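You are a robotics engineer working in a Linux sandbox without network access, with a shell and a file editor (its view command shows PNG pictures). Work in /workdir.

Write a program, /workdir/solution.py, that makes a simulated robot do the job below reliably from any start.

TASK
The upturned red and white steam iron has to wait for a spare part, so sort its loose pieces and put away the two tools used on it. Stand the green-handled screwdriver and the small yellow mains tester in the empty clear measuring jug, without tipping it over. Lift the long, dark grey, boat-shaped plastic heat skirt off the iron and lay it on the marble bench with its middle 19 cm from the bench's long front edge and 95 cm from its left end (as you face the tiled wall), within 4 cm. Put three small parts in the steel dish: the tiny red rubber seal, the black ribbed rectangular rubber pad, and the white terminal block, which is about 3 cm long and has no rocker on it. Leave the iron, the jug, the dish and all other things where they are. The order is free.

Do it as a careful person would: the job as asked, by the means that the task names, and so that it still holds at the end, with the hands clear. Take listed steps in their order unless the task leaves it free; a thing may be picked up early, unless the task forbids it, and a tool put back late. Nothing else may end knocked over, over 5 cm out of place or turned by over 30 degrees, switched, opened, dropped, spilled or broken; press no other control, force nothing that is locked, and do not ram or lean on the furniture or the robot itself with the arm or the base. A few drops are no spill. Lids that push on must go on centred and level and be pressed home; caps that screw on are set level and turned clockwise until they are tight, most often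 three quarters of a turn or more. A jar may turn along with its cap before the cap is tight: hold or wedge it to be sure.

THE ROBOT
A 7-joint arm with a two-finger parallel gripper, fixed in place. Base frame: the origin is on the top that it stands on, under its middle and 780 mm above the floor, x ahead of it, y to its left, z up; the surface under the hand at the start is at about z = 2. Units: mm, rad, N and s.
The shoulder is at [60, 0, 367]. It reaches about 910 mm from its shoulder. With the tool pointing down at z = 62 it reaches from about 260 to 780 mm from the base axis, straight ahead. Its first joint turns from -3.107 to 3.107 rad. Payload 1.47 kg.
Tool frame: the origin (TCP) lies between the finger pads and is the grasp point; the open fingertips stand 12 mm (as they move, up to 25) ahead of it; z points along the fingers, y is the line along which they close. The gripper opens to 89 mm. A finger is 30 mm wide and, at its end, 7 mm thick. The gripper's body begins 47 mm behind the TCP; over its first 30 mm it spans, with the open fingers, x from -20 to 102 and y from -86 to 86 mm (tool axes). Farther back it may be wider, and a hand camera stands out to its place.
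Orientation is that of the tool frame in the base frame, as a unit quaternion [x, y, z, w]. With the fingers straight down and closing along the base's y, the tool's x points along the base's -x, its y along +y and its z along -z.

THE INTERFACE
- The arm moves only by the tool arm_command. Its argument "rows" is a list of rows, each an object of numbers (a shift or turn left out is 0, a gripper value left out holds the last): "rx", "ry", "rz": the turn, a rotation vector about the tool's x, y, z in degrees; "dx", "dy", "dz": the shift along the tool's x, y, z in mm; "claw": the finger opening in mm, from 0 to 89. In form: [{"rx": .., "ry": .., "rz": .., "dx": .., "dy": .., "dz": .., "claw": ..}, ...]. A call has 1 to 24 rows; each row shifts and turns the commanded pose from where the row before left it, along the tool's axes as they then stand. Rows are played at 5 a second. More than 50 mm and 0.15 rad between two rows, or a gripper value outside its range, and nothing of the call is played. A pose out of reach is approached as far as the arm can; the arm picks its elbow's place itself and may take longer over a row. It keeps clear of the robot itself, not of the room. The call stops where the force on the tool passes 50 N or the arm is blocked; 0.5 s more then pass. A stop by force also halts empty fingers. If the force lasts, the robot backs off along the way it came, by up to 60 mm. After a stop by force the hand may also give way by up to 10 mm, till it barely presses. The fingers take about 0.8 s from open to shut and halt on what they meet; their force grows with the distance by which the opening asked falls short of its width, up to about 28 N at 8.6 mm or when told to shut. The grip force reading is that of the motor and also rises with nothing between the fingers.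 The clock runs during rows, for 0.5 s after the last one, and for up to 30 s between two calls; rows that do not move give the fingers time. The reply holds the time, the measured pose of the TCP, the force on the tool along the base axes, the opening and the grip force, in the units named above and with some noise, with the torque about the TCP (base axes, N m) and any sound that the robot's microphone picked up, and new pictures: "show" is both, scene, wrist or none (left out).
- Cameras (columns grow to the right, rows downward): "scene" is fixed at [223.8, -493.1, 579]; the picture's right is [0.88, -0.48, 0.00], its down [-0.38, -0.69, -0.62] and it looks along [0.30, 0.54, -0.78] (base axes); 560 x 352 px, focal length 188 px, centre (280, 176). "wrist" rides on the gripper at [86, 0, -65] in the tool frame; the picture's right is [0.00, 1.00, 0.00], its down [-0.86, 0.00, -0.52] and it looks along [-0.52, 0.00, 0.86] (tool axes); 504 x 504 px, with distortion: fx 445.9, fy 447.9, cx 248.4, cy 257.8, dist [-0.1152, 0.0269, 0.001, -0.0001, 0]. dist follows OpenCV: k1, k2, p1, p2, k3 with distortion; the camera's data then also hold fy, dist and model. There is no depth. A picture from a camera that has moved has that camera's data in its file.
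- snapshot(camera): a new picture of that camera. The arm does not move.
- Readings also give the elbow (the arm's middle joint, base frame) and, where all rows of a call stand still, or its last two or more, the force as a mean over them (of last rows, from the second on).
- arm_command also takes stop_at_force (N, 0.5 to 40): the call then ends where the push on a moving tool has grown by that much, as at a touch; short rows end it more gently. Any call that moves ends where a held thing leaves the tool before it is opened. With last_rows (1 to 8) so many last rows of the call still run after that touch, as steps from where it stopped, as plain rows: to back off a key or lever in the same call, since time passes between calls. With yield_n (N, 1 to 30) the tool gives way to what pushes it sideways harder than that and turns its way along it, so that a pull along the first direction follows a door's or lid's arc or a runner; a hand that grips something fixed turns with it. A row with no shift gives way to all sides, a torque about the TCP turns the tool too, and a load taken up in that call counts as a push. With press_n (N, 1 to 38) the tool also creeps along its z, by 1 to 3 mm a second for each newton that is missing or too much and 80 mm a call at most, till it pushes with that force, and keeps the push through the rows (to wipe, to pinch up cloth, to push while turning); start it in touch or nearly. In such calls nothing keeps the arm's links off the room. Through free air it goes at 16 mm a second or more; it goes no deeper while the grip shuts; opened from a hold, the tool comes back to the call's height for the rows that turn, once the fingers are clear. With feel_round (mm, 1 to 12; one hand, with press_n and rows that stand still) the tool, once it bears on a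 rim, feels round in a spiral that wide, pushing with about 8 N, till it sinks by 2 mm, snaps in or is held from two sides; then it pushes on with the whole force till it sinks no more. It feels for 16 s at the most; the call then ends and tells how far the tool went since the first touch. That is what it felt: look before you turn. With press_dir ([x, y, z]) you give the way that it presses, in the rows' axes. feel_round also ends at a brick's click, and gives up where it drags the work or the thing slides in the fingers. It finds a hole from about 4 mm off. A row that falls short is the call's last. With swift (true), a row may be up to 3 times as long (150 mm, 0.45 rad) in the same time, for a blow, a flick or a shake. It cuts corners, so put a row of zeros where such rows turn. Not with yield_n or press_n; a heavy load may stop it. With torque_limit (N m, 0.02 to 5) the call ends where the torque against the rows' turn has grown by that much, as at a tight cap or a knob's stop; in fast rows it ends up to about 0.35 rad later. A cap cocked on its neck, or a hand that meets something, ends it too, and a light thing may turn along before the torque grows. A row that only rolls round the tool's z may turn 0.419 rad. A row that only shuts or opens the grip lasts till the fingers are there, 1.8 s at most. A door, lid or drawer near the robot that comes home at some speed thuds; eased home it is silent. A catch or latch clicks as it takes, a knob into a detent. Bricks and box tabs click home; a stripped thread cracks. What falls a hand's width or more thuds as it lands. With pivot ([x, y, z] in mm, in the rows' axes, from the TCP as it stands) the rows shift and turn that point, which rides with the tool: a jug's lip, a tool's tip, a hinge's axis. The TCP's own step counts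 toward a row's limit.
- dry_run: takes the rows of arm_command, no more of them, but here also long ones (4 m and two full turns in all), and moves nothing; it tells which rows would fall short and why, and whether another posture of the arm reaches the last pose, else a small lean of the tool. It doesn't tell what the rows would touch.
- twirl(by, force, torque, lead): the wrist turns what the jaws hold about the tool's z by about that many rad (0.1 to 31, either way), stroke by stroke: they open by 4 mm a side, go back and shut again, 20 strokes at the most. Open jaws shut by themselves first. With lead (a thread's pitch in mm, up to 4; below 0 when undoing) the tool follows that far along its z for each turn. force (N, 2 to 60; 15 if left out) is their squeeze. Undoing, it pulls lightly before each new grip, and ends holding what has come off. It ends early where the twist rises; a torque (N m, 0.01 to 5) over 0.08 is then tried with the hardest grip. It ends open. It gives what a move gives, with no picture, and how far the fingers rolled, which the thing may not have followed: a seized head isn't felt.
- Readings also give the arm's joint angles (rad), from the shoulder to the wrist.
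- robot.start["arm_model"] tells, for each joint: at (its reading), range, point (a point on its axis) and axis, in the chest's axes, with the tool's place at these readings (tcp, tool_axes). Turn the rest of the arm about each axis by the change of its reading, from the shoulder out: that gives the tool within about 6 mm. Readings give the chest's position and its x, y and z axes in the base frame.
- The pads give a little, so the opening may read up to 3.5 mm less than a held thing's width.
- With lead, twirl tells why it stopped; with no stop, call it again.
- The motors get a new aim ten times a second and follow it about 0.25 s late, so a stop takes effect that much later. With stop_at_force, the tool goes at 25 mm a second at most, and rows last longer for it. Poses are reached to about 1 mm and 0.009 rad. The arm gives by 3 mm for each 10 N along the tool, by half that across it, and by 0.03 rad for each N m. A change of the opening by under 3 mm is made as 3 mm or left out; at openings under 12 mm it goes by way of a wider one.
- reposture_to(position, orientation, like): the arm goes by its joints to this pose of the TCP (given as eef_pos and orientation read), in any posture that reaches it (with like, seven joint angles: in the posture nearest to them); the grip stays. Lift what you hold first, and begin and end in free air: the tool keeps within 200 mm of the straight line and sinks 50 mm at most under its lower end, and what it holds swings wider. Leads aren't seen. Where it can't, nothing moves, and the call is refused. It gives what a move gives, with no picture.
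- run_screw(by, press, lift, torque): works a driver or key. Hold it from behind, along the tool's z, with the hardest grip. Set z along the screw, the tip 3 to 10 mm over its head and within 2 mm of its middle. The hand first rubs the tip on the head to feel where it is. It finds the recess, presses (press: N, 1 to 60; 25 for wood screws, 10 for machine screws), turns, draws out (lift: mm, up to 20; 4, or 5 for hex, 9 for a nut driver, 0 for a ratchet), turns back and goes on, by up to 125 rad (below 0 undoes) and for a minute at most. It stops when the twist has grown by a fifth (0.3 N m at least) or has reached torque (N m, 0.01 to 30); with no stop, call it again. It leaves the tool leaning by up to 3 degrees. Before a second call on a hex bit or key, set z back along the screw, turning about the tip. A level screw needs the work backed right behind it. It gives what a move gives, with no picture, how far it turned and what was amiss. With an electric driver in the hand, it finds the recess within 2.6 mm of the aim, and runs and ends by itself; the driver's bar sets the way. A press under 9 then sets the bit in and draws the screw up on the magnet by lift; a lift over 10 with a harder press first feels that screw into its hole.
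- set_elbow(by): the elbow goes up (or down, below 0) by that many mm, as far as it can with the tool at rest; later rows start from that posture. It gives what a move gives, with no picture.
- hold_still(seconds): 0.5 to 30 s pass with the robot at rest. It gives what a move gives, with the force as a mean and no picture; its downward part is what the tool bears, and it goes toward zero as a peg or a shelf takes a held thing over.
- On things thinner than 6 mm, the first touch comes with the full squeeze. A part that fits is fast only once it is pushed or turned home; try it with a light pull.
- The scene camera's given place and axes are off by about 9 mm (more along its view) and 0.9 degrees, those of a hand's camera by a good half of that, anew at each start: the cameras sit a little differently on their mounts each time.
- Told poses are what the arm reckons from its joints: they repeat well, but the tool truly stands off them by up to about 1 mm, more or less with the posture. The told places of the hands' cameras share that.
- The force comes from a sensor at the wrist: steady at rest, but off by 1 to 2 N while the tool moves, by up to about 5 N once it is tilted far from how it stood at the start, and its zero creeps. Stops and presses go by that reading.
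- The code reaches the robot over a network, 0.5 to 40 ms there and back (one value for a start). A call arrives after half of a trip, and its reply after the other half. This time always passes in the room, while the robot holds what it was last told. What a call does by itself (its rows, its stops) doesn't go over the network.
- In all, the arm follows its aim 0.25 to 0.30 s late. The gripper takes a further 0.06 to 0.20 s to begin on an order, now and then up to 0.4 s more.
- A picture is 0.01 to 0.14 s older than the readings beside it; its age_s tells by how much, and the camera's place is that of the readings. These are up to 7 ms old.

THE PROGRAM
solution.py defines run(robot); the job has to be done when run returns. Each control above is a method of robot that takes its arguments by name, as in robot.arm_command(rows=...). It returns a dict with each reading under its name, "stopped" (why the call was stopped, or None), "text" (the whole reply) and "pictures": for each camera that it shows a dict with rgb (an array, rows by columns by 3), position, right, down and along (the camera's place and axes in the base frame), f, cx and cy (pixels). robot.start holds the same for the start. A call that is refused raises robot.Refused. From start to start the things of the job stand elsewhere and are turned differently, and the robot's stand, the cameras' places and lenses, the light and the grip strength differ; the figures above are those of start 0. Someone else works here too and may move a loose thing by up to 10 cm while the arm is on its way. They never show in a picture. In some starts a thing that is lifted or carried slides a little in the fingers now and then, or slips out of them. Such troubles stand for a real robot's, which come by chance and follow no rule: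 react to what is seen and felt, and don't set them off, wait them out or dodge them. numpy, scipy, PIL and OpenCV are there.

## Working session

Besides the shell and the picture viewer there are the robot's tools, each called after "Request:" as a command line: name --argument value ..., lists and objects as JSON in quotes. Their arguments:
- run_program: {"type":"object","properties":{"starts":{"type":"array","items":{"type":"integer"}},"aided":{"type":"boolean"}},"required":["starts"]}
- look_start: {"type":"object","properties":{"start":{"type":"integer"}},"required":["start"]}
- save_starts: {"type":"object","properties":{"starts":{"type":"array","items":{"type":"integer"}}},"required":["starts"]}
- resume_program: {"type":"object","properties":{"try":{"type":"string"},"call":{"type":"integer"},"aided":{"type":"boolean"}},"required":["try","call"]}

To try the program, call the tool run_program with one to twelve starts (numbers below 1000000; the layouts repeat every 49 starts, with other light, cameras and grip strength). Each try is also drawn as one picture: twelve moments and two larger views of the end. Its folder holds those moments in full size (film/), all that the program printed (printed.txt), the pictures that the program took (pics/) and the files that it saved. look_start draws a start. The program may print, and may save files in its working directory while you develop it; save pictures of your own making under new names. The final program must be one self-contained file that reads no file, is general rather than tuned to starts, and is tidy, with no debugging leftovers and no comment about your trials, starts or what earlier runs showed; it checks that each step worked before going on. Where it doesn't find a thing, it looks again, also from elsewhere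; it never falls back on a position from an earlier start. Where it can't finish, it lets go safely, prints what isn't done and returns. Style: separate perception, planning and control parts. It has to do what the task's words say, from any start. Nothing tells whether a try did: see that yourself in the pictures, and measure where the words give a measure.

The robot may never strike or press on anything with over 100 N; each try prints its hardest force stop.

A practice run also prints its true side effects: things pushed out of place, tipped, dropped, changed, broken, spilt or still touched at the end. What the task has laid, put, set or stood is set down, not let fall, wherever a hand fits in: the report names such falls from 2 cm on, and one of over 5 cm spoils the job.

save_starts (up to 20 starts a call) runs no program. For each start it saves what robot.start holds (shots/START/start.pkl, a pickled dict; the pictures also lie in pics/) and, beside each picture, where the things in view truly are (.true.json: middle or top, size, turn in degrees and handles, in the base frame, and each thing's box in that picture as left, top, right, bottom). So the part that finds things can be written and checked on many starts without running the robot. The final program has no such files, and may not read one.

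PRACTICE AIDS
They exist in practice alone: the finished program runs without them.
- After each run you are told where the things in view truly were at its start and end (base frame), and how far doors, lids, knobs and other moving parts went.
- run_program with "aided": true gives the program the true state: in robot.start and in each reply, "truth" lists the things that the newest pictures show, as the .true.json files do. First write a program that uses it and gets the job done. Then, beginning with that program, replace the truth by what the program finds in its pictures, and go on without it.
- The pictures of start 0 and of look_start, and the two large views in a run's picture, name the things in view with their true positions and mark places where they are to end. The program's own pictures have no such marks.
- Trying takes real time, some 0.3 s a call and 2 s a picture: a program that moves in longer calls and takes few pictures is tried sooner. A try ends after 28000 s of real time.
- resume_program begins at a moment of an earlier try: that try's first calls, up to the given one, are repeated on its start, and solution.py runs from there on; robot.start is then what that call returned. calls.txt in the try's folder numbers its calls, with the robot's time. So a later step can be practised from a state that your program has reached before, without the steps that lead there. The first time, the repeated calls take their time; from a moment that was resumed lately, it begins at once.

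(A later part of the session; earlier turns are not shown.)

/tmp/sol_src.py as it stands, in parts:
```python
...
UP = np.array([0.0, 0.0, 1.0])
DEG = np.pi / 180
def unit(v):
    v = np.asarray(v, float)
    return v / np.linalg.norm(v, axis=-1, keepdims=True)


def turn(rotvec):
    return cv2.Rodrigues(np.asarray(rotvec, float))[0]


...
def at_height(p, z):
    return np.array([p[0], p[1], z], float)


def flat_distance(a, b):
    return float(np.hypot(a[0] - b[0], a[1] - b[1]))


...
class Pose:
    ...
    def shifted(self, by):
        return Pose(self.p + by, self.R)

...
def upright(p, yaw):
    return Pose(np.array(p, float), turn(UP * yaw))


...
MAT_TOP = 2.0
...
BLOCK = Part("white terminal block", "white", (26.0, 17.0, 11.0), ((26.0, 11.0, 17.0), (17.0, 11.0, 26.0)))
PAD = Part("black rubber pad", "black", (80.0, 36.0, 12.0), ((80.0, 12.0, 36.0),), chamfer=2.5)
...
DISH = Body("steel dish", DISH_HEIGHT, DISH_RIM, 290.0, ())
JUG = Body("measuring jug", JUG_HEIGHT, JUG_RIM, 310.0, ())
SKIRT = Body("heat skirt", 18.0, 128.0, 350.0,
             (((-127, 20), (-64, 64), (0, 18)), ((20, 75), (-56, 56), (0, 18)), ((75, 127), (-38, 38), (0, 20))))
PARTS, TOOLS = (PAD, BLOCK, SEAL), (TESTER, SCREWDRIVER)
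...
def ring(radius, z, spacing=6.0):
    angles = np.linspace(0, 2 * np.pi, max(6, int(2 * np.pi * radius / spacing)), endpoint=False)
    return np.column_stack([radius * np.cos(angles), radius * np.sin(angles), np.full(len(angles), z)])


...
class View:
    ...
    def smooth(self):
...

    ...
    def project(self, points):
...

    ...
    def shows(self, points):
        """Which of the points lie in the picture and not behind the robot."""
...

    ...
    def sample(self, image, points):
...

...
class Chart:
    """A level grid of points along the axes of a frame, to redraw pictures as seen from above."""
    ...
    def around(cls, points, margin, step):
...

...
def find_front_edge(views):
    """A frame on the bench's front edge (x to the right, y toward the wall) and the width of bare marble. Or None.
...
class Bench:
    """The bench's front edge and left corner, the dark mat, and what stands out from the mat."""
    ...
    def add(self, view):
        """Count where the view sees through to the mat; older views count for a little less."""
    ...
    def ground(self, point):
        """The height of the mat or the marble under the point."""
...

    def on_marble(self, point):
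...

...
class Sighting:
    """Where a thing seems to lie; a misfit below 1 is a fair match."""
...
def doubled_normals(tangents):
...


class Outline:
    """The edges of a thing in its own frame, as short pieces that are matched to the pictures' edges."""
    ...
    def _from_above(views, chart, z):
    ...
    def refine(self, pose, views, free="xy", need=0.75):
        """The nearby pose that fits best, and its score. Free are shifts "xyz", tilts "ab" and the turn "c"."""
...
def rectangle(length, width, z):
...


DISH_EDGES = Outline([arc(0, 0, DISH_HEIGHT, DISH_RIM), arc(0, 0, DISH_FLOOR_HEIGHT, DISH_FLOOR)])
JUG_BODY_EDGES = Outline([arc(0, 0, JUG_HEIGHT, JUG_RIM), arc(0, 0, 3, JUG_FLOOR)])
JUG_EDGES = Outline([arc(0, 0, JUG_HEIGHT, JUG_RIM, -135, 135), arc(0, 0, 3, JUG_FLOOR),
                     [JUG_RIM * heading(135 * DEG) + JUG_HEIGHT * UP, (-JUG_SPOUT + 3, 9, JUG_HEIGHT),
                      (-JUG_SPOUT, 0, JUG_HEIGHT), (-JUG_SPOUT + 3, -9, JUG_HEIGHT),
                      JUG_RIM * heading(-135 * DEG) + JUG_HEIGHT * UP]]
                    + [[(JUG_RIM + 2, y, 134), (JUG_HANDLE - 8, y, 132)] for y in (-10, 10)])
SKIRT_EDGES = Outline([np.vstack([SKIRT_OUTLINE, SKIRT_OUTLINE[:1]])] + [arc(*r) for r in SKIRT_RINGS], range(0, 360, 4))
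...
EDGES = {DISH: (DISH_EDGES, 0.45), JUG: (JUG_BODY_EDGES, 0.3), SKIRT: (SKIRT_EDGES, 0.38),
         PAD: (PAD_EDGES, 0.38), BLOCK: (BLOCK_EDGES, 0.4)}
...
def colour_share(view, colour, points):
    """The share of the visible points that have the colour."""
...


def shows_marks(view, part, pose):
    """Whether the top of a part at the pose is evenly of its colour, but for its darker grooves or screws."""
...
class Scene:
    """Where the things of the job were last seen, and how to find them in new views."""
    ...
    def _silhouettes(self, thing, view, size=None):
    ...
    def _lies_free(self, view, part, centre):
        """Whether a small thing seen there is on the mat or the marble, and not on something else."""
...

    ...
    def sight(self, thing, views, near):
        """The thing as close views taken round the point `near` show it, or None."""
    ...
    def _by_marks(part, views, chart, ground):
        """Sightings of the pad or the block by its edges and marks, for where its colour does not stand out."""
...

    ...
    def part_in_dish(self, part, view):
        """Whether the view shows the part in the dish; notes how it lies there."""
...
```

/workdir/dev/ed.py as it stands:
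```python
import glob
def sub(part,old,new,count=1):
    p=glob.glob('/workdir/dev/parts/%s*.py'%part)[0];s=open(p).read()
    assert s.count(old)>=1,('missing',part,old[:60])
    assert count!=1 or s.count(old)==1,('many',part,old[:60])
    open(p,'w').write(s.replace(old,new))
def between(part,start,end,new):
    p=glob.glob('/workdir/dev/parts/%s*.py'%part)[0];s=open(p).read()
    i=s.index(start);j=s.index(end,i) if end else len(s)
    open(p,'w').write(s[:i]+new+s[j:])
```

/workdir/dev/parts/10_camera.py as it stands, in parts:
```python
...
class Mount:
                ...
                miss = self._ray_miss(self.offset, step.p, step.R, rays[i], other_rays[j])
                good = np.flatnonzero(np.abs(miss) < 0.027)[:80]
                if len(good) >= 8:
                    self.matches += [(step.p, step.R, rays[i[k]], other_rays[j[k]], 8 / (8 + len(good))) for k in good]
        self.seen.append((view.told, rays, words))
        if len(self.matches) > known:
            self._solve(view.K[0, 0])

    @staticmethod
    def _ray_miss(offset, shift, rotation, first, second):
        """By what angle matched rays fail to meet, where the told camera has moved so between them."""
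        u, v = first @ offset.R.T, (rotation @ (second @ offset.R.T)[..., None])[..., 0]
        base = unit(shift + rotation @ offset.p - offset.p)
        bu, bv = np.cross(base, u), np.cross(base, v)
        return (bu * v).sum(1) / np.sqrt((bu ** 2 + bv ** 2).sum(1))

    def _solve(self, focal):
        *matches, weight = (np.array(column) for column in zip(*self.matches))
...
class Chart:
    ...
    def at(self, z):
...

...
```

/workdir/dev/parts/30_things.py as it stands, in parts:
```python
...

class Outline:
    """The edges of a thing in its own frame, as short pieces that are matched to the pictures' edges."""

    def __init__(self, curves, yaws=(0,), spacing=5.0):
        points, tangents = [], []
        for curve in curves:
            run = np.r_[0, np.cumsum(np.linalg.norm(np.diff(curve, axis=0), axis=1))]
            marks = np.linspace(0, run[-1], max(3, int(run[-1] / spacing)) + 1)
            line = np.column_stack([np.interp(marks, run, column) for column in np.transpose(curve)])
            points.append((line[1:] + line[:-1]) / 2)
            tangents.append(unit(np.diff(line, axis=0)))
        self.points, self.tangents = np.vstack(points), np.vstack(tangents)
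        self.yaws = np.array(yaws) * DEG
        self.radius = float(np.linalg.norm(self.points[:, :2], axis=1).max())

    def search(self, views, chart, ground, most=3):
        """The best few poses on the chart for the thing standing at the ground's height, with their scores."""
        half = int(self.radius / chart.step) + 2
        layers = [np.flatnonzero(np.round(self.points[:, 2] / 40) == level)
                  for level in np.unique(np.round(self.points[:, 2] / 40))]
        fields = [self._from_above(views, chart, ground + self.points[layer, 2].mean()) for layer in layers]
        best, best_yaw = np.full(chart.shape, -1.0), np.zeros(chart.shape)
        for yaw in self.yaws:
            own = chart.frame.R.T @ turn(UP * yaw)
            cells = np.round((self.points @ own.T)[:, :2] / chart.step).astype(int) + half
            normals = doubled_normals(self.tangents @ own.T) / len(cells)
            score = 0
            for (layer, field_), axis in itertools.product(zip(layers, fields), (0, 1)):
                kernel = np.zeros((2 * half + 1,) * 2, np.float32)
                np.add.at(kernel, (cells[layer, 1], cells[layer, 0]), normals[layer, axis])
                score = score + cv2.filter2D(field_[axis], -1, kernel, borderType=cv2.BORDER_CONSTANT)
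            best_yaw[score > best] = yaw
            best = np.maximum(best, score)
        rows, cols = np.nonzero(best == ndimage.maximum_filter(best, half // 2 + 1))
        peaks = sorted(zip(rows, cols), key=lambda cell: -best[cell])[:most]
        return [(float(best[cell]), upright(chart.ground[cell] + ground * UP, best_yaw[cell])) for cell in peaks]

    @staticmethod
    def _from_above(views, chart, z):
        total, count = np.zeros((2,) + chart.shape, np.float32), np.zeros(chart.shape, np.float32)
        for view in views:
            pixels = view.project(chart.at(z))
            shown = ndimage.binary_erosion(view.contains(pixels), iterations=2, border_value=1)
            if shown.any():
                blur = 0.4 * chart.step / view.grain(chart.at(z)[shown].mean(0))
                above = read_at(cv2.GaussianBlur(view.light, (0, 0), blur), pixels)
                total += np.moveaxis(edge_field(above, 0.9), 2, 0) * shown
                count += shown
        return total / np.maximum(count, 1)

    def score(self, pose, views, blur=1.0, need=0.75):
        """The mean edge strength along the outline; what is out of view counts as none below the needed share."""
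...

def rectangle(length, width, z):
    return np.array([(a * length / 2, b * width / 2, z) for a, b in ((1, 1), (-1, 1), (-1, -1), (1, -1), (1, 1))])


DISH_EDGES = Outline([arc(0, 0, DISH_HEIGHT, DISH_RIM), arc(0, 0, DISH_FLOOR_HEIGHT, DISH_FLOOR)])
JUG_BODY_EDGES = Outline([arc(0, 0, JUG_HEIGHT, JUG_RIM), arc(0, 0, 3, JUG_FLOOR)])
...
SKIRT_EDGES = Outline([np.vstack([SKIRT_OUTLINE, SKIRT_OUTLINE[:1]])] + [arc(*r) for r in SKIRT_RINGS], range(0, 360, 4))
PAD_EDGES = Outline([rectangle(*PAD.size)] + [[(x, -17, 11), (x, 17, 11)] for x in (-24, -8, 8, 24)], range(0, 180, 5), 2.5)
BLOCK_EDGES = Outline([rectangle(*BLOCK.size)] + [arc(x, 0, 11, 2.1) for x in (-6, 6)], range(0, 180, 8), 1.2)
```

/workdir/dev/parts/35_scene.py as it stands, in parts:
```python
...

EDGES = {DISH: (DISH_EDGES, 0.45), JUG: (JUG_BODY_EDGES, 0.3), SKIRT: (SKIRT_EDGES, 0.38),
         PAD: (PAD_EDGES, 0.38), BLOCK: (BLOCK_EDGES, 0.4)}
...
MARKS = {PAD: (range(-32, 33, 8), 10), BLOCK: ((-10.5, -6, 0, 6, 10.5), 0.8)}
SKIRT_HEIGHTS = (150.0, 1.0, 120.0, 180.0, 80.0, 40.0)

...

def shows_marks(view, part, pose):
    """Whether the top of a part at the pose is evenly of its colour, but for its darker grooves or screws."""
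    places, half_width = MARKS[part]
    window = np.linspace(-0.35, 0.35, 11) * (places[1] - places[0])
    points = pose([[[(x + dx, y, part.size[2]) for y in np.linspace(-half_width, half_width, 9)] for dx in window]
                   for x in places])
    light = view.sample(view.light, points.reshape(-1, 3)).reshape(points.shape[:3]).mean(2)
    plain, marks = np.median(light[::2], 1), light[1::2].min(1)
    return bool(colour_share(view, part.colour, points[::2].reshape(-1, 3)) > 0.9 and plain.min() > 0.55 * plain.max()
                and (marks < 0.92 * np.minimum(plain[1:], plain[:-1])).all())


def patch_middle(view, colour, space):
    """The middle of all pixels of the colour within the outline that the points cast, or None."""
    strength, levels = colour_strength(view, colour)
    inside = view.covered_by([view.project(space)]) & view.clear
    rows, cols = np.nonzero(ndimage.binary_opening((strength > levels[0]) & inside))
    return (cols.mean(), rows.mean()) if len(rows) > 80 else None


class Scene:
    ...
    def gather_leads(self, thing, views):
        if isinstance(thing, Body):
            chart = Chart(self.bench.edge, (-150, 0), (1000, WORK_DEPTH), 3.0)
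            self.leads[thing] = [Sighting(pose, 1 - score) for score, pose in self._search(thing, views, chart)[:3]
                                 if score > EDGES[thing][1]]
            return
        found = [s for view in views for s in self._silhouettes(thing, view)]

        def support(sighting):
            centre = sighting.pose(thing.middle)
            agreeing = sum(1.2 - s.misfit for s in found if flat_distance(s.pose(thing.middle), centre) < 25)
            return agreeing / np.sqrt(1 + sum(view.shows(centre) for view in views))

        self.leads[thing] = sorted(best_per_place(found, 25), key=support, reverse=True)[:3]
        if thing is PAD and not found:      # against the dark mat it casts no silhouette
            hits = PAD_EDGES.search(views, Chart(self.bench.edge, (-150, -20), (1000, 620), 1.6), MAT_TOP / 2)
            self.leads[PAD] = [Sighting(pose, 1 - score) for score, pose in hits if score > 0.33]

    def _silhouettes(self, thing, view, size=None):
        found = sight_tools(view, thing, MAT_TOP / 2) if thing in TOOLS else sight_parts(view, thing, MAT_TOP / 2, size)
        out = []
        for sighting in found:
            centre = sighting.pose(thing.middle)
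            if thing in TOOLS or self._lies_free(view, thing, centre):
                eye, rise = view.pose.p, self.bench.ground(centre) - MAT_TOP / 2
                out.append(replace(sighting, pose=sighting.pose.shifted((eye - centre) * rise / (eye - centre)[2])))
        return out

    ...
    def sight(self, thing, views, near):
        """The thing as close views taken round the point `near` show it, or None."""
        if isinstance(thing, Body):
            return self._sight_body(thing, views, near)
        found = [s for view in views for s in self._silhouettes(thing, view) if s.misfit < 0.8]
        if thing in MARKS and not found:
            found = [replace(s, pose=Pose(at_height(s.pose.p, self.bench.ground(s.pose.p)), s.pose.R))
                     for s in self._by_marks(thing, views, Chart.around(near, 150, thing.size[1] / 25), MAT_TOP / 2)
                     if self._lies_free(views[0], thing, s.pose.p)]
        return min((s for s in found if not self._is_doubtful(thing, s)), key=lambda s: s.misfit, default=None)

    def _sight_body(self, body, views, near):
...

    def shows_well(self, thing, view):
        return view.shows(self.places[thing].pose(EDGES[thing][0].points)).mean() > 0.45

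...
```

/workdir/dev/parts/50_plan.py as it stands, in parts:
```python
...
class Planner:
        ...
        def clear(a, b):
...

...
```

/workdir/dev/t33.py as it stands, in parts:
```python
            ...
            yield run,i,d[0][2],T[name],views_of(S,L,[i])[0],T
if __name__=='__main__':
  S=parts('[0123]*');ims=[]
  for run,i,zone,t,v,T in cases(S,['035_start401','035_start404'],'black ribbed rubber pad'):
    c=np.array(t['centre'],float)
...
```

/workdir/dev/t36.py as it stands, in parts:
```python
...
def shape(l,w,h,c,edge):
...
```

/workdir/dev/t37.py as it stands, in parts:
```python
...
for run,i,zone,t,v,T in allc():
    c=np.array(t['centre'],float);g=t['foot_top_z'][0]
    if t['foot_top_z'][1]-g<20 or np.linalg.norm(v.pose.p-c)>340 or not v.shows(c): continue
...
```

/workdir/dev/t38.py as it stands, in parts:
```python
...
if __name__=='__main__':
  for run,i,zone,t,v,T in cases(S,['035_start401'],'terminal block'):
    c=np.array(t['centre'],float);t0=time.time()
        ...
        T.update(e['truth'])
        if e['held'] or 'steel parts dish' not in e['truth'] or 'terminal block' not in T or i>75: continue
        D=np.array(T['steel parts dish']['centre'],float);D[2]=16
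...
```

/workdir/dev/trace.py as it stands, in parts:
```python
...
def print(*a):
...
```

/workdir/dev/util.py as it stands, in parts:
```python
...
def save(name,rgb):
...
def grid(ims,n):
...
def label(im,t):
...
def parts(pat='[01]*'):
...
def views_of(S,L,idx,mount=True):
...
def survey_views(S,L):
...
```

```bash
cd /workdir/dev; export OMP_NUM_THREADS=1 OPENBLAS_NUM_THREADS=1; sed -n 125,200p parts/10_camera.py; python - <<'E'
from ed import *
between('30','class Outline:','    @staticmethod\n    def _from_above','''class Outline:
    """The edges of a thing in its own frame, as short pieces that are matched to the pictures' edges.

    Where the `whole` of it has to show, a search counts only the weaker half of its curves.
    """

    def __init__(self, curves, yaws=(0,), spacing=5.0, whole=False):
        points, tangents = [], []
        for curve in curves:
            run = np.r_[0, np.cumsum(np.linalg.norm(np.diff(curve, axis=0), axis=1))]
            marks = np.linspace(0, run[-1], max(3, int(run[-1] / spacing)) + 1)
            line = np.column_stack([np.interp(marks, run, column) for column in np.transpose(curve)])
            points.append((line[1:] + line[:-1]) / 2)
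            tangents.append(unit(np.diff(line, axis=0)))
        self.points, self.tangents = np.vstack(points), np.vstack(tangents)
        self.yaws, self.whole = np.array(yaws) * DEG, whole
        self.radius = float(np.linalg.norm(self.points[:, :2], axis=1).max())
        labels = np.repeat(range(len(points)), [len(p) for p in points]) if whole else np.round(self.points[:, 2] / 40)
        self.groups = [np.flatnonzero(labels == label) for label in np.unique(labels)]

    def search(self, views, chart, ground, most=3):
        """The best few poses on the chart for the thing standing at the ground's height, with their scores."""
        half = int(self.radius / chart.step) + 2
        heights = [round(self.points[group, 2].mean()) for group in self.groups]
        fields = {z: self._from_above(views, chart, ground + z) for z in set(heights)}
        best, best_yaw = np.full(chart.shape, -1.0), np.zeros(chart.shape)
        for yaw in self.yaws:
            own = chart.frame.R.T @ turn(UP * yaw)
            cells = np.round((self.points @ own.T)[:, :2] / chart.step).astype(int) + half
            normals = doubled_normals(self.tangents @ own.T)
            means = np.zeros((len(self.groups),) + chart.shape, np.float32)
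            for (mean, group, z), axis in itertools.product(zip(means, self.groups, heights), (0, 1)):
                kernel = np.zeros((2 * half + 1,) * 2, np.float32)
                np.add.at(kernel, (cells[group, 1], cells[group, 0]), normals[group, axis] / len(group))
                mean += cv2.filter2D(fields[z][axis], -1, kernel, borderType=cv2.BORDER_CONSTANT)
            score = (np.sort(means, 0)[:len(means) // 2].mean(0) if self.whole else
                     np.average(means, 0, [len(group) for group in self.groups]))
            best_yaw[score > best] = yaw
            best = np.maximum(best, score)
        rows, cols = np.nonzero(best == ndimage.maximum_filter(best, half // 2 + 1))
        peaks = sorted(zip(rows, cols), key=lambda cell: -best[cell])[:most]
        return [(float(best[cell]), upright(chart.ground[cell] + ground * UP, best_yaw[cell])) for cell in peaks]

''')
between('30','def rectangle(','DISH_EDGES =','''def top_edges(part, size):
    """The four sides of the top of the pad or the block as it lies on that side, and the pad's grooves."""
    length, width, height = size
    corners = [(a * length / 2, b * width / 2, height) for a, b in ((1, 1), (-1, 1), (-1, -1), (1, -1), (1, 1))]
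    grooves = [[(x, 1 - width / 2, height), (x, width / 2 - 1, height)] for x in (-24, -8, 8, 24) if part is PAD]
    return Outline(list(zip(corners, corners[1:])) + grooves, range(0, 180, 5 if part is PAD else 8),
                   2.5 if part is PAD else 1.2, whole=True)


''')
between('30','PAD_EDGES =',None,'''TOP_EDGES = {size: top_edges(part, size) for part in (PAD, BLOCK) for size in (part.size,) + part.toppled}


''')
E
grep -n "PAD_EDGES\|BLOCK_EDGES\|rectangle(\|MARKS\|_by_marks\|EDGES\[" parts/*.py
```

```text
        return np.where(lost[..., None], OUT_OF_VIEW, np.stack([u, v], -1))

    def project(self, points):
        return self._pixels(self.pose.inverse()(points))

    def contains(self, pixels):
        rows, cols = self.inner.shape
        return self.inner[np.clip(pixels[..., 1], 0, rows - 1).astype(int),
                          np.clip(pixels[..., 0], 0, cols - 1).astype(int)]

    def shows(self, points):
        """Which of the points lie in the picture and not behind the robot."""
        return self.contains(self.project(points))

    def own_rays(self, pixels):
        pixels = np.asarray(pixels, np.float64).reshape(-1, 1, 2)
        flat = cv2.undistortPoints(pixels, self.K, self.dist).reshape(-1, 2)
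        return unit(np.column_stack([flat, np.ones(len(flat))]))

    def rays(self, pixels):
        return self.own_rays(pixels) @ self.pose.R.T

    def on_plane(self, pixels, z):
        """Where the pixels' rays meet the level plane at height z."""
        rays, eye = self.rays(pixels), self.pose.p
        return eye + rays * ((z - eye[2]) / np.minimum(rays[:, 2:], -1e-3))

    def sample(self, image, points):
        return read_at(image, self.project(points))

    def grain(self, point):
        """The size of a pixel at the point, in mm."""
        return float(np.linalg.norm(point - self.pose.p)) / self.K[0, 0]


def read_at(image, pixels):
    pixels = pixels.astype(np.float32)
    flat = pixels.ndim == 2
    values = cv2.remap(image, pixels[None] if flat else pixels, None, cv2.INTER_LINEAR,
                       borderMode=cv2.BORDER_REPLICATE)
    return values[0] if flat else values


class Chart:
    """A level grid of points along the axes of a frame, to redraw pictures as seen from above."""

    def __init__(self, frame, low, high, step):
        self.frame, self.low, self.step = frame, np.array(low[:2], float), step
        x, y = np.meshgrid(np.arange(low[0], high[0], step), np.arange(low[1], high[1], step))
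        self.ground = frame(np.dstack([x, y, np.zeros_like(x)]))
        self.shape = x.shape

    @classmethod
    def around(cls, points, margin, step):
        points = np.atleast_2d(points)
        return cls(upright((0, 0, 0), 0), points.min(0) - margin, points.max(0) + margin, step)

    def at(self, z):
        return self.ground + z * UP

    def cells(self, points):
        return (self.frame.inverse()(points)[..., :2] - self.low) / self.step


def meeting_point(eyes, rays):
    """The point nearest to all rays, and the most by which it misses one."""
    across = [np.eye(3) - np.outer(r, r) for r in rays]
    point = np.linalg.lstsq(sum(across), sum(a @ e for a, e in zip(across, eyes)), rcond=None)[0]
    return point, max(np.linalg.norm(a @ (point - e)) for a, e in zip(across, eyes))


parts/35_scene.py:6:         PAD: (PAD_EDGES, 0.38), BLOCK: (BLOCK_EDGES, 0.4)}
parts/35_scene.py:8:MARKS = {PAD: (range(-32, 33, 8), 10), BLOCK: ((-10.5, -6, 0, 6, 10.5), 0.8)}
parts/35_scene.py:26:    places, half_width = MARKS[part]
parts/35_scene.py:91:                                 if score > EDGES[thing][1]]
parts/35_scene.py:102:            hits = PAD_EDGES.search(views, Chart(self.bench.edge, (-150, -20), (1000, 620), 1.6), MAT_TOP / 2)
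parts/35_scene.py:123:        outline, least = EDGES[thing]
parts/35_scene.py:142:        if thing in MARKS and not found:
parts/35_scene.py:144:                     for s in self._by_marks(thing, views, Chart.around(near, 150, thing.size[1] / 25), MAT_TOP / 2)
parts/35_scene.py:149:        outline, least = EDGES[body]
parts/35_scene.py:166:    def _by_marks(part, views, chart, ground):
parts/35_scene.py:168:        outline, least = EDGES[part]
parts/35_scene.py:182:            outline, least = (JUG_EDGES, EDGES[JUG][1]) if thing is JUG else EDGES[thing]
parts/35_scene.py:194:        return view.shows(self.places[thing].pose(EDGES[thing][0].points)).mean() > 0.45
parts/35_scene.py:208:        if part in MARKS and not found:
parts/35_scene.py:209:            found = inside(self._by_marks(part, [view], Chart.around(floor, DISH_RIM + 10, 0.8), floor[2]))
parts/35_scene.py:212:        if part in MARKS and last and inside([last]) and not found:
parts/35_scene.py:213:            score, pose = Outline([rectangle(*last.size)], spacing=2.0).refine(last.pose, [view], "xyc")
```

```bash
cd /workdir/dev; export OMP_NUM_THREADS=1 OPENBLAS_NUM_THREADS=1; python - <<'E'
from ed import *
between('35','EDGES = {DISH','SKIRT_HEIGHTS','''EDGES = {DISH: (DISH_EDGES, 0.45), JUG: (JUG_BODY_EDGES, 0.3), SKIRT: (SKIRT_EDGES, 0.38)}
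MARKS = {PAD: range(-32, 33, 8), BLOCK: (-10.5, -6, 0, 6, 10.5)}    # places along a part, in turn plain and marked
''')
between('35','def shows_marks(','def patch_middle','''def shows_marks(view, part, sighting):
    """Whether the top of a part as sighted is evenly of its colour, but for its darker grooves or screws."""
    places, (_, width, height) = MARKS[part], sighting.size
    window = np.linspace(-0.35, 0.35, 11) * (places[1] - places[0])
    across = np.linspace(-1, 1, 9) * (width / 3 - 2 if part is PAD else 0.8)
    points = sighting.pose([[[(x + dx, y, height) for y in across] for dx in window] for x in places])
    light = view.sample(view.light, points.reshape(-1, 3)).reshape(points.shape[:3]).mean(2)
    plain = np.median(light[::2], 1)
    marks = np.sort(light[1::2].min(1) / np.minimum(plain[1:], plain[:-1]))
    return bool(colour_share(view, part.colour, points[::2].reshape(-1, 3)) > 0.9 and plain.min() > 0.55 * plain.max()
                and marks[:3].max() < 0.9)


def shows_plain_white(view, sighting):
    """Whether the top of a part as sighted is evenly light."""
    points = sighting.pose([sighting.size * np.array([x, y, 1]) for x in np.linspace(-0.35, 0.35, 7)
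                            for y in np.linspace(-0.3, 0.3, 5)])
    dim, bright = np.percentile(view.sample(view.smooth.min(2), points), (10, 90))
    return bool(view.shows(points).all() and dim > max(80, 0.68 * bright))


''')
between('35','        if thing is PAD and not found:','\n    def _silhouettes','')
between('35','        found = [s for view in views for s in self._silhouettes(thing, view) if s.misfit < 0.8]','        return min((s for s in found if not self._is_doubtful','''        found = [s for view in views for s in self._silhouettes(thing, view) if s.misfit < 0.8
                 and (thing is not PAD or self.bench.on_marble(s.pose.p) or shows_marks(view, PAD, s))]
        if thing in MARKS and not found:
            found = [replace(s, pose=Pose(at_height(s.pose.p, self.bench.ground(s.pose.p)), s.pose.R))
                     for s in self._by_edges(thing, views, Chart.around(near, 150, thing.size[1] / 25), MAT_TOP / 2)
                     if self._lies_free(views[0], thing, s.pose.p)]
''')
between('35','    @staticmethod\n    def _by_marks','    def shows_well','''    def _by_edges(self, part, views, chart, ground):
        """Sightings of the pad or the block by the edges of its top, for where its colour does not stand out."""
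        found = []
        for size in (part.size,) + part.toppled:
            for score, pose in TOP_EDGES[size].search(views, chart, ground):
                if score > 0.1:
                    sighting = Sighting(TOP_EDGES[size].refine(pose, views, "xyc")[1], 1 - score, size)
                    alone = part is BLOCK and (ground > MAT_TOP or self.bench.on_marble(pose.p)) and score > 0.2
                    if any(shows_plain_white(view, sighting) if alone else shows_marks(view, part, sighting)
                           for view in views):
                        found.append(sighting)
        return found

    @staticmethod
    def _tracked(old, view, outline, free, least):
        """The sighting moved a little to fit the view's edges, or None."""
        score, pose = outline.refine(old.pose, [view], free, need=0.25)
        return replace(old, pose=pose) if score > least and flat_distance(pose.p, old.pose.p) < 10 else None

    def follow_up(self, thing, view):
        """The thing as a view from the hovering hand shows it, if it is still about where it was."""
        old = self.places[thing]
        if isinstance(thing, Body):
            outline, least = EDGES[thing]
            return self._tracked(old, view, JUG_EDGES if thing is JUG else outline, "xyc" if thing is SKIRT else "xy",
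                                 0.7 * least)
        for sighting in self._silhouettes(thing, view, old.size):
            if flat_distance(sighting.pose(thing.middle), old.pose(thing.middle)) < 14:
                return sighting
        tracked = self._tracked(old, view, TOP_EDGES[old.size], "xyc", 0.4) if thing in MARKS else None
        if tracked or thing is PAD:
            return tracked
        top = (np.linspace(0.1, 0.9, 20)[:, None] * [thing.coloured, 0, 0] if thing in TOOLS
               else ring(0.3 * old.size[1], old.size[2], 2))
        return old if colour_share(view, thing.colour, old.pose(top)) > 0.8 else None

''')
sub('35','self._by_marks(part, [view]','self._by_edges(part, [view]')
sub('35','''Outline([rectangle(*last.size)], spacing=2.0).refine''','''TOP_EDGES[last.size].refine''')
E
cat > t39.py <<'E'
from t33 import *
import glob,os,time
S=parts('[0123]*')
def scene_for(run):
    L=log(run);sc=S.Scene();vs=survey_views(S,L);sc.bench=S.Bench(*S.find_front_edge(vs),vs);return sc,L
def lying(t): return t['foot_top_z'][1]-t['foot_top_z'][0]
def res(s,t):
    if s is None: return 'NONE'
    return 'e%.0f m%.2f%s'%(S.flat_distance(s.pose.p,t['centre']),s.misfit,'' if abs(s.size[2]-lying(t))<3 else ' WRONGSIZE')
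if __name__=='__main__':
  for run in sys.argv[1:]:
    sc,L=scene_for(run);T={};last=None
    for i,e in enumerate(L['log']):
        T.update(e['truth']);d=[c for c in e['ctx'] if c[0]=='data']
        if not d: continue
        part,name=(S.PAD,'black ribbed rubber pad') if 'pad' in d[0][1] else (S.BLOCK,'terminal block')
        if name not in e['truth']: continue
        t=T[name];c=np.array(t['centre'],float);v=views_of(S,L,[i])[0]
        if np.linalg.norm(v.pose.p-c)>340: continue
        D=np.array(T['steel parts dish']['centre'],float);D[2]=2;sc.places[S.DISH]=S.Sighting(S.upright(D,0),0)
        key=(name,d[0][2],lying(t),round(c[0]/5))
        if key!=last: print('\n',run[-3:],i,part.colour,d[0][2],'h',lying(t),end=': ');last=key
        if S.flat_distance(c,D)<70:
            sc.stowed.clear();ok=sc.part_in_dish(part,v);s=sc.stowed.get(part)
            print(res(s and S.replace(s,pose=s.pose.shifted(D)),t),end=' | ')
        else: print(res(sc.sight(part,[v],c+[25,-20,0]),t),end=' | ')
E
python t39.py 034_start404 034_start408 035_start401 035_start404
```

```text
 404 14 black mat h 12.0: e1 m0.17 | e1 m0.51 | e3 m0.46 | e2 m0.47 | 
 404 19 black edge h 15.0: e2 m0.31 WRONGSIZE | e2 m0.42 WRONGSIZE | e1 m0.32 WRONGSIZE | e1 m0.44 WRONGSIZE | 
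 408 12 black mat h 12.0: e4 m0.42 | e4 m0.43 | e3 m0.49 | e3 m0.43 | 
 408 17 black edge h 16.0: e3 m0.50 WRONGSIZE | e2 m0.64 WRONGSIZE | e3 m0.53 WRONGSIZE | e2 m0.61 WRONGSIZE | 
 408 23 white marble h 11.0: e3 m0.53 | e77 m0.76 WRONGSIZE | e59 m0.78 WRONGSIZE | e76 m0.69 | 
 401 14 black mat h 12.0: e5 m0.44 | e4 m0.47 | NONE | e3 m0.36 | 
 401 19 black marble h 12.0: e4 m0.43 | e2 m0.39 | e3 m0.32 | e2 m0.41 | 
 401 24 black marble h 36.0: e2 m0.63 | e2 m0.50 | e2 m0.55 | e2 m0.51 | 
 401 29 black edge h 36.0: e4 m0.65 | NONE | NONE | e2 m0.71 | 
 401 34 black mat h 36.0: NONE | NONE | NONE | NONE | 
 401 39 black dish h 36.0: e2 m0.66 | NONE | NONE | NONE | 
 401 47 white marble h 11.0: e4 m0.71 | e1 m0.42 | e85 m0.77 WRONGSIZE | e1 m0.41 | 
 404 12 black mat h 12.0: NONE | NONE | NONE | 
 404 17 black marble h 12.0: e2 m0.31 | e1 m0.32 | e2 m0.32 | e1 m0.32 | 
 404 22 black marble h 36.0: e1 m0.45 | e0 m0.46 | e2 m0.67 | e1 m0.44 | 
 404 27 black edge h 36.0: NONE | e1 m0.74 | NONE | e1 m0.66 | 
 404 32 black mat h 36.0: NONE | NONE | NONE | e2 m0.61 | 
 404 37 black dish h 36.0: e3 m0.71 | NONE | e4 m0.89 | e1 m0.88 | 
```

```bash
cd /workdir/dev; export OMP_NUM_THREADS=1 OPENBLAS_NUM_THREADS=1; rm -f ../view/*; cat > t40.py <<'E'
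from t39 import *
ims=[]
for run,idx,part,name in (('035_start401',(30,31,34,35,36,37,40,41),S.PAD,'black ribbed rubber pad'),('035_start404',(27,29,32,33,38),S.PAD,'black ribbed rubber pad'),('034_start408',(23,24,25,26),S.BLOCK,'terminal block'),('035_start401',(47,49),S.BLOCK,'terminal block')):
    L=log(run)
    for i in idx:
        t=L['log'][i]['truth'][name];c=np.array(t['centre'],float);v=views_of(S,L,[i])[0];g=t['foot_top_z'][0]
        size=min((part.size,)+part.toppled,key=lambda s:abs(s[2]-lying(t)))
        H=S.TOP_EDGES[size].search([v],S.Chart.around(c+[25,-20,0],150,part.size[1]/25),g)
        print(run[-3:],i,' | '.join('e%.0f s%.2f %s'%(S.flat_distance(p.p,c),s,S.shows_marks(v,part,S.Sighting(S.TOP_EDGES[size].refine(p,[v],'xyc')[1],0,size))) for s,p in H))
        if part is S.BLOCK:
            px=v.project(c[None])[0].astype(int);w=200;x,y=np.clip(px,w,503-w);ims.append(label(v.rgb[y-w:y+w,x-w:x+w],i))
save('a.png',grid(ims,3))
E
python t40.py
```

```text
401 30 e63 s0.05 False | e81 s0.04 False | e97 s0.04 False
401 31 e83 s0.10 False | e16 s0.07 False | e50 s0.06 False
401 34 e12 s0.09 False | e120 s0.08 False | e17 s0.08 False
401 35 e125 s0.11 False | e46 s0.10 False | e55 s0.08 False
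401 36 e105 s0.10 False | e120 s0.10 False | e86 s0.07 False
401 37 e45 s0.11 False | e68 s0.09 False | e31 s0.08 False
401 40 e93 s0.07 False | e126 s0.06 False | e107 s0.05 False
401 41 e40 s0.10 False | e104 s0.10 False | e89 s0.09 False
404 27 e52 s0.08 False | e20 s0.08 False | e3 s0.07 True
404 29 e47 s0.07 False | e19 s0.07 False | e2 s0.06 False
404 32 e67 s0.06 False | e56 s0.05 False | e48 s0.05 False
404 33 e82 s0.08 False | e75 s0.07 False | e131 s0.05 False
404 38 e121 s0.06 False | e141 s0.06 False | e129 s0.05 False
408 23 e2 s0.48 True | e80 s0.35 False | e83 s0.34 False
408 24 e134 s0.41 False | e89 s0.39 False | e139 s0.34 False
408 25 e81 s0.39 False | e80 s0.33 False | e81 s0.31 False
408 26 e89 s0.37 False | e75 s0.31 False | e84 s0.24 False
401 47 e2 s0.30 False | e143 s0.28 False | e136 s0.27 True
401 49 e140 s0.27 False | e135 s0.26 True | e7 s0.20 False
```

View /workdir/view/a.png

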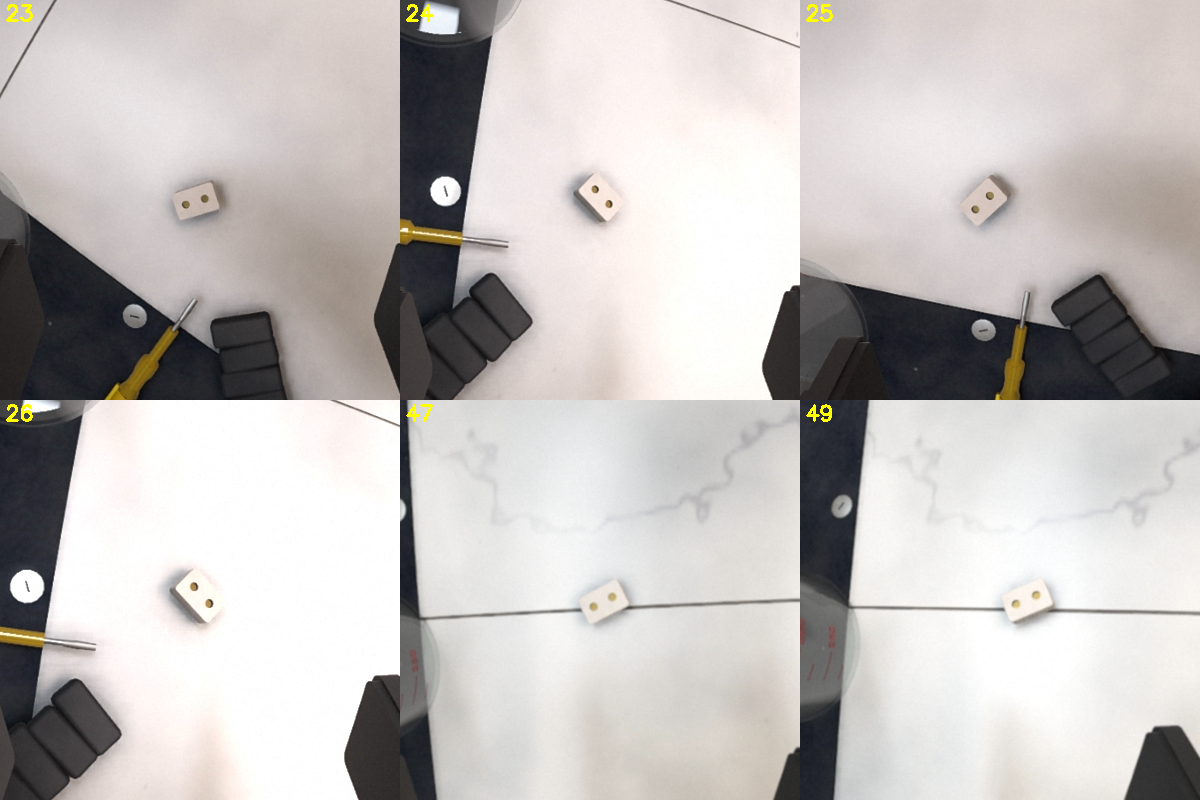

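```bash
cd /workdir/dev; export OMP_NUM_THREADS=1 OPENBLAS_NUM_THREADS=1; rm -f ../view/*; cat > t41.py <<'E'
from t39 import *
def block_cases():
    for run,idx in (('034_start408',(23,24,25,26)),('035_start401',(47,48,49)),('033_start323',(18,19,20,21,23))):
        L=log(run)
        for i in idx: yield run,i,L['log'][i]['truth']['terminal block'],views_of(S,L,[i])[0]
    for d in sorted(glob.glob('/workdir/runs/03[123]_*')):
        run=os.path.basename(d);L=log(run);T={};n=0
        for i,e in enumerate(L['log']):
            T.update(e['truth'])
            if e['held'] or 'steel parts dish' not in e['truth'] or 'terminal block' not in e['truth'] or ('inspect','steel dish') not in e['ctx']: continue
            t=T['terminal block']
            if S.flat_distance(t['centre'],T['steel parts dish']['centre'])<70 and n<1:
                n+=1;yield run,i,t,views_of(S,L,[i])[0]
def warm(v):
    red,_,blue=np.moveaxis(v.smooth,2,0);hue=(red+4)/(blue+4)
    return hue-(cv2.medianBlur(np.clip(hue*170,0,255).astype(np.uint8),81))/170
if __name__=='__main__':
  ims=[]
  for run,i,t,v in block_cases():
    c=np.array(t['centre'],float);px=v.project(c[None])[0].astype(int);w=55;x,y=np.clip(px,w,503-w)
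    a=np.clip(warm(v)*1000+60,0,255)*(v.light>70)
    im=cv2.applyColorMap(a[y-w:y+w,x-w:x+w].astype(np.uint8),cv2.COLORMAP_TURBO)[...,::-1]
    ims.append(np.hstack([im,v.rgb[y-w:y+w,x-w:x+w]]))
  save('a.png',grid(ims,6))
E
python t41.py
```

```text
(no output)
```

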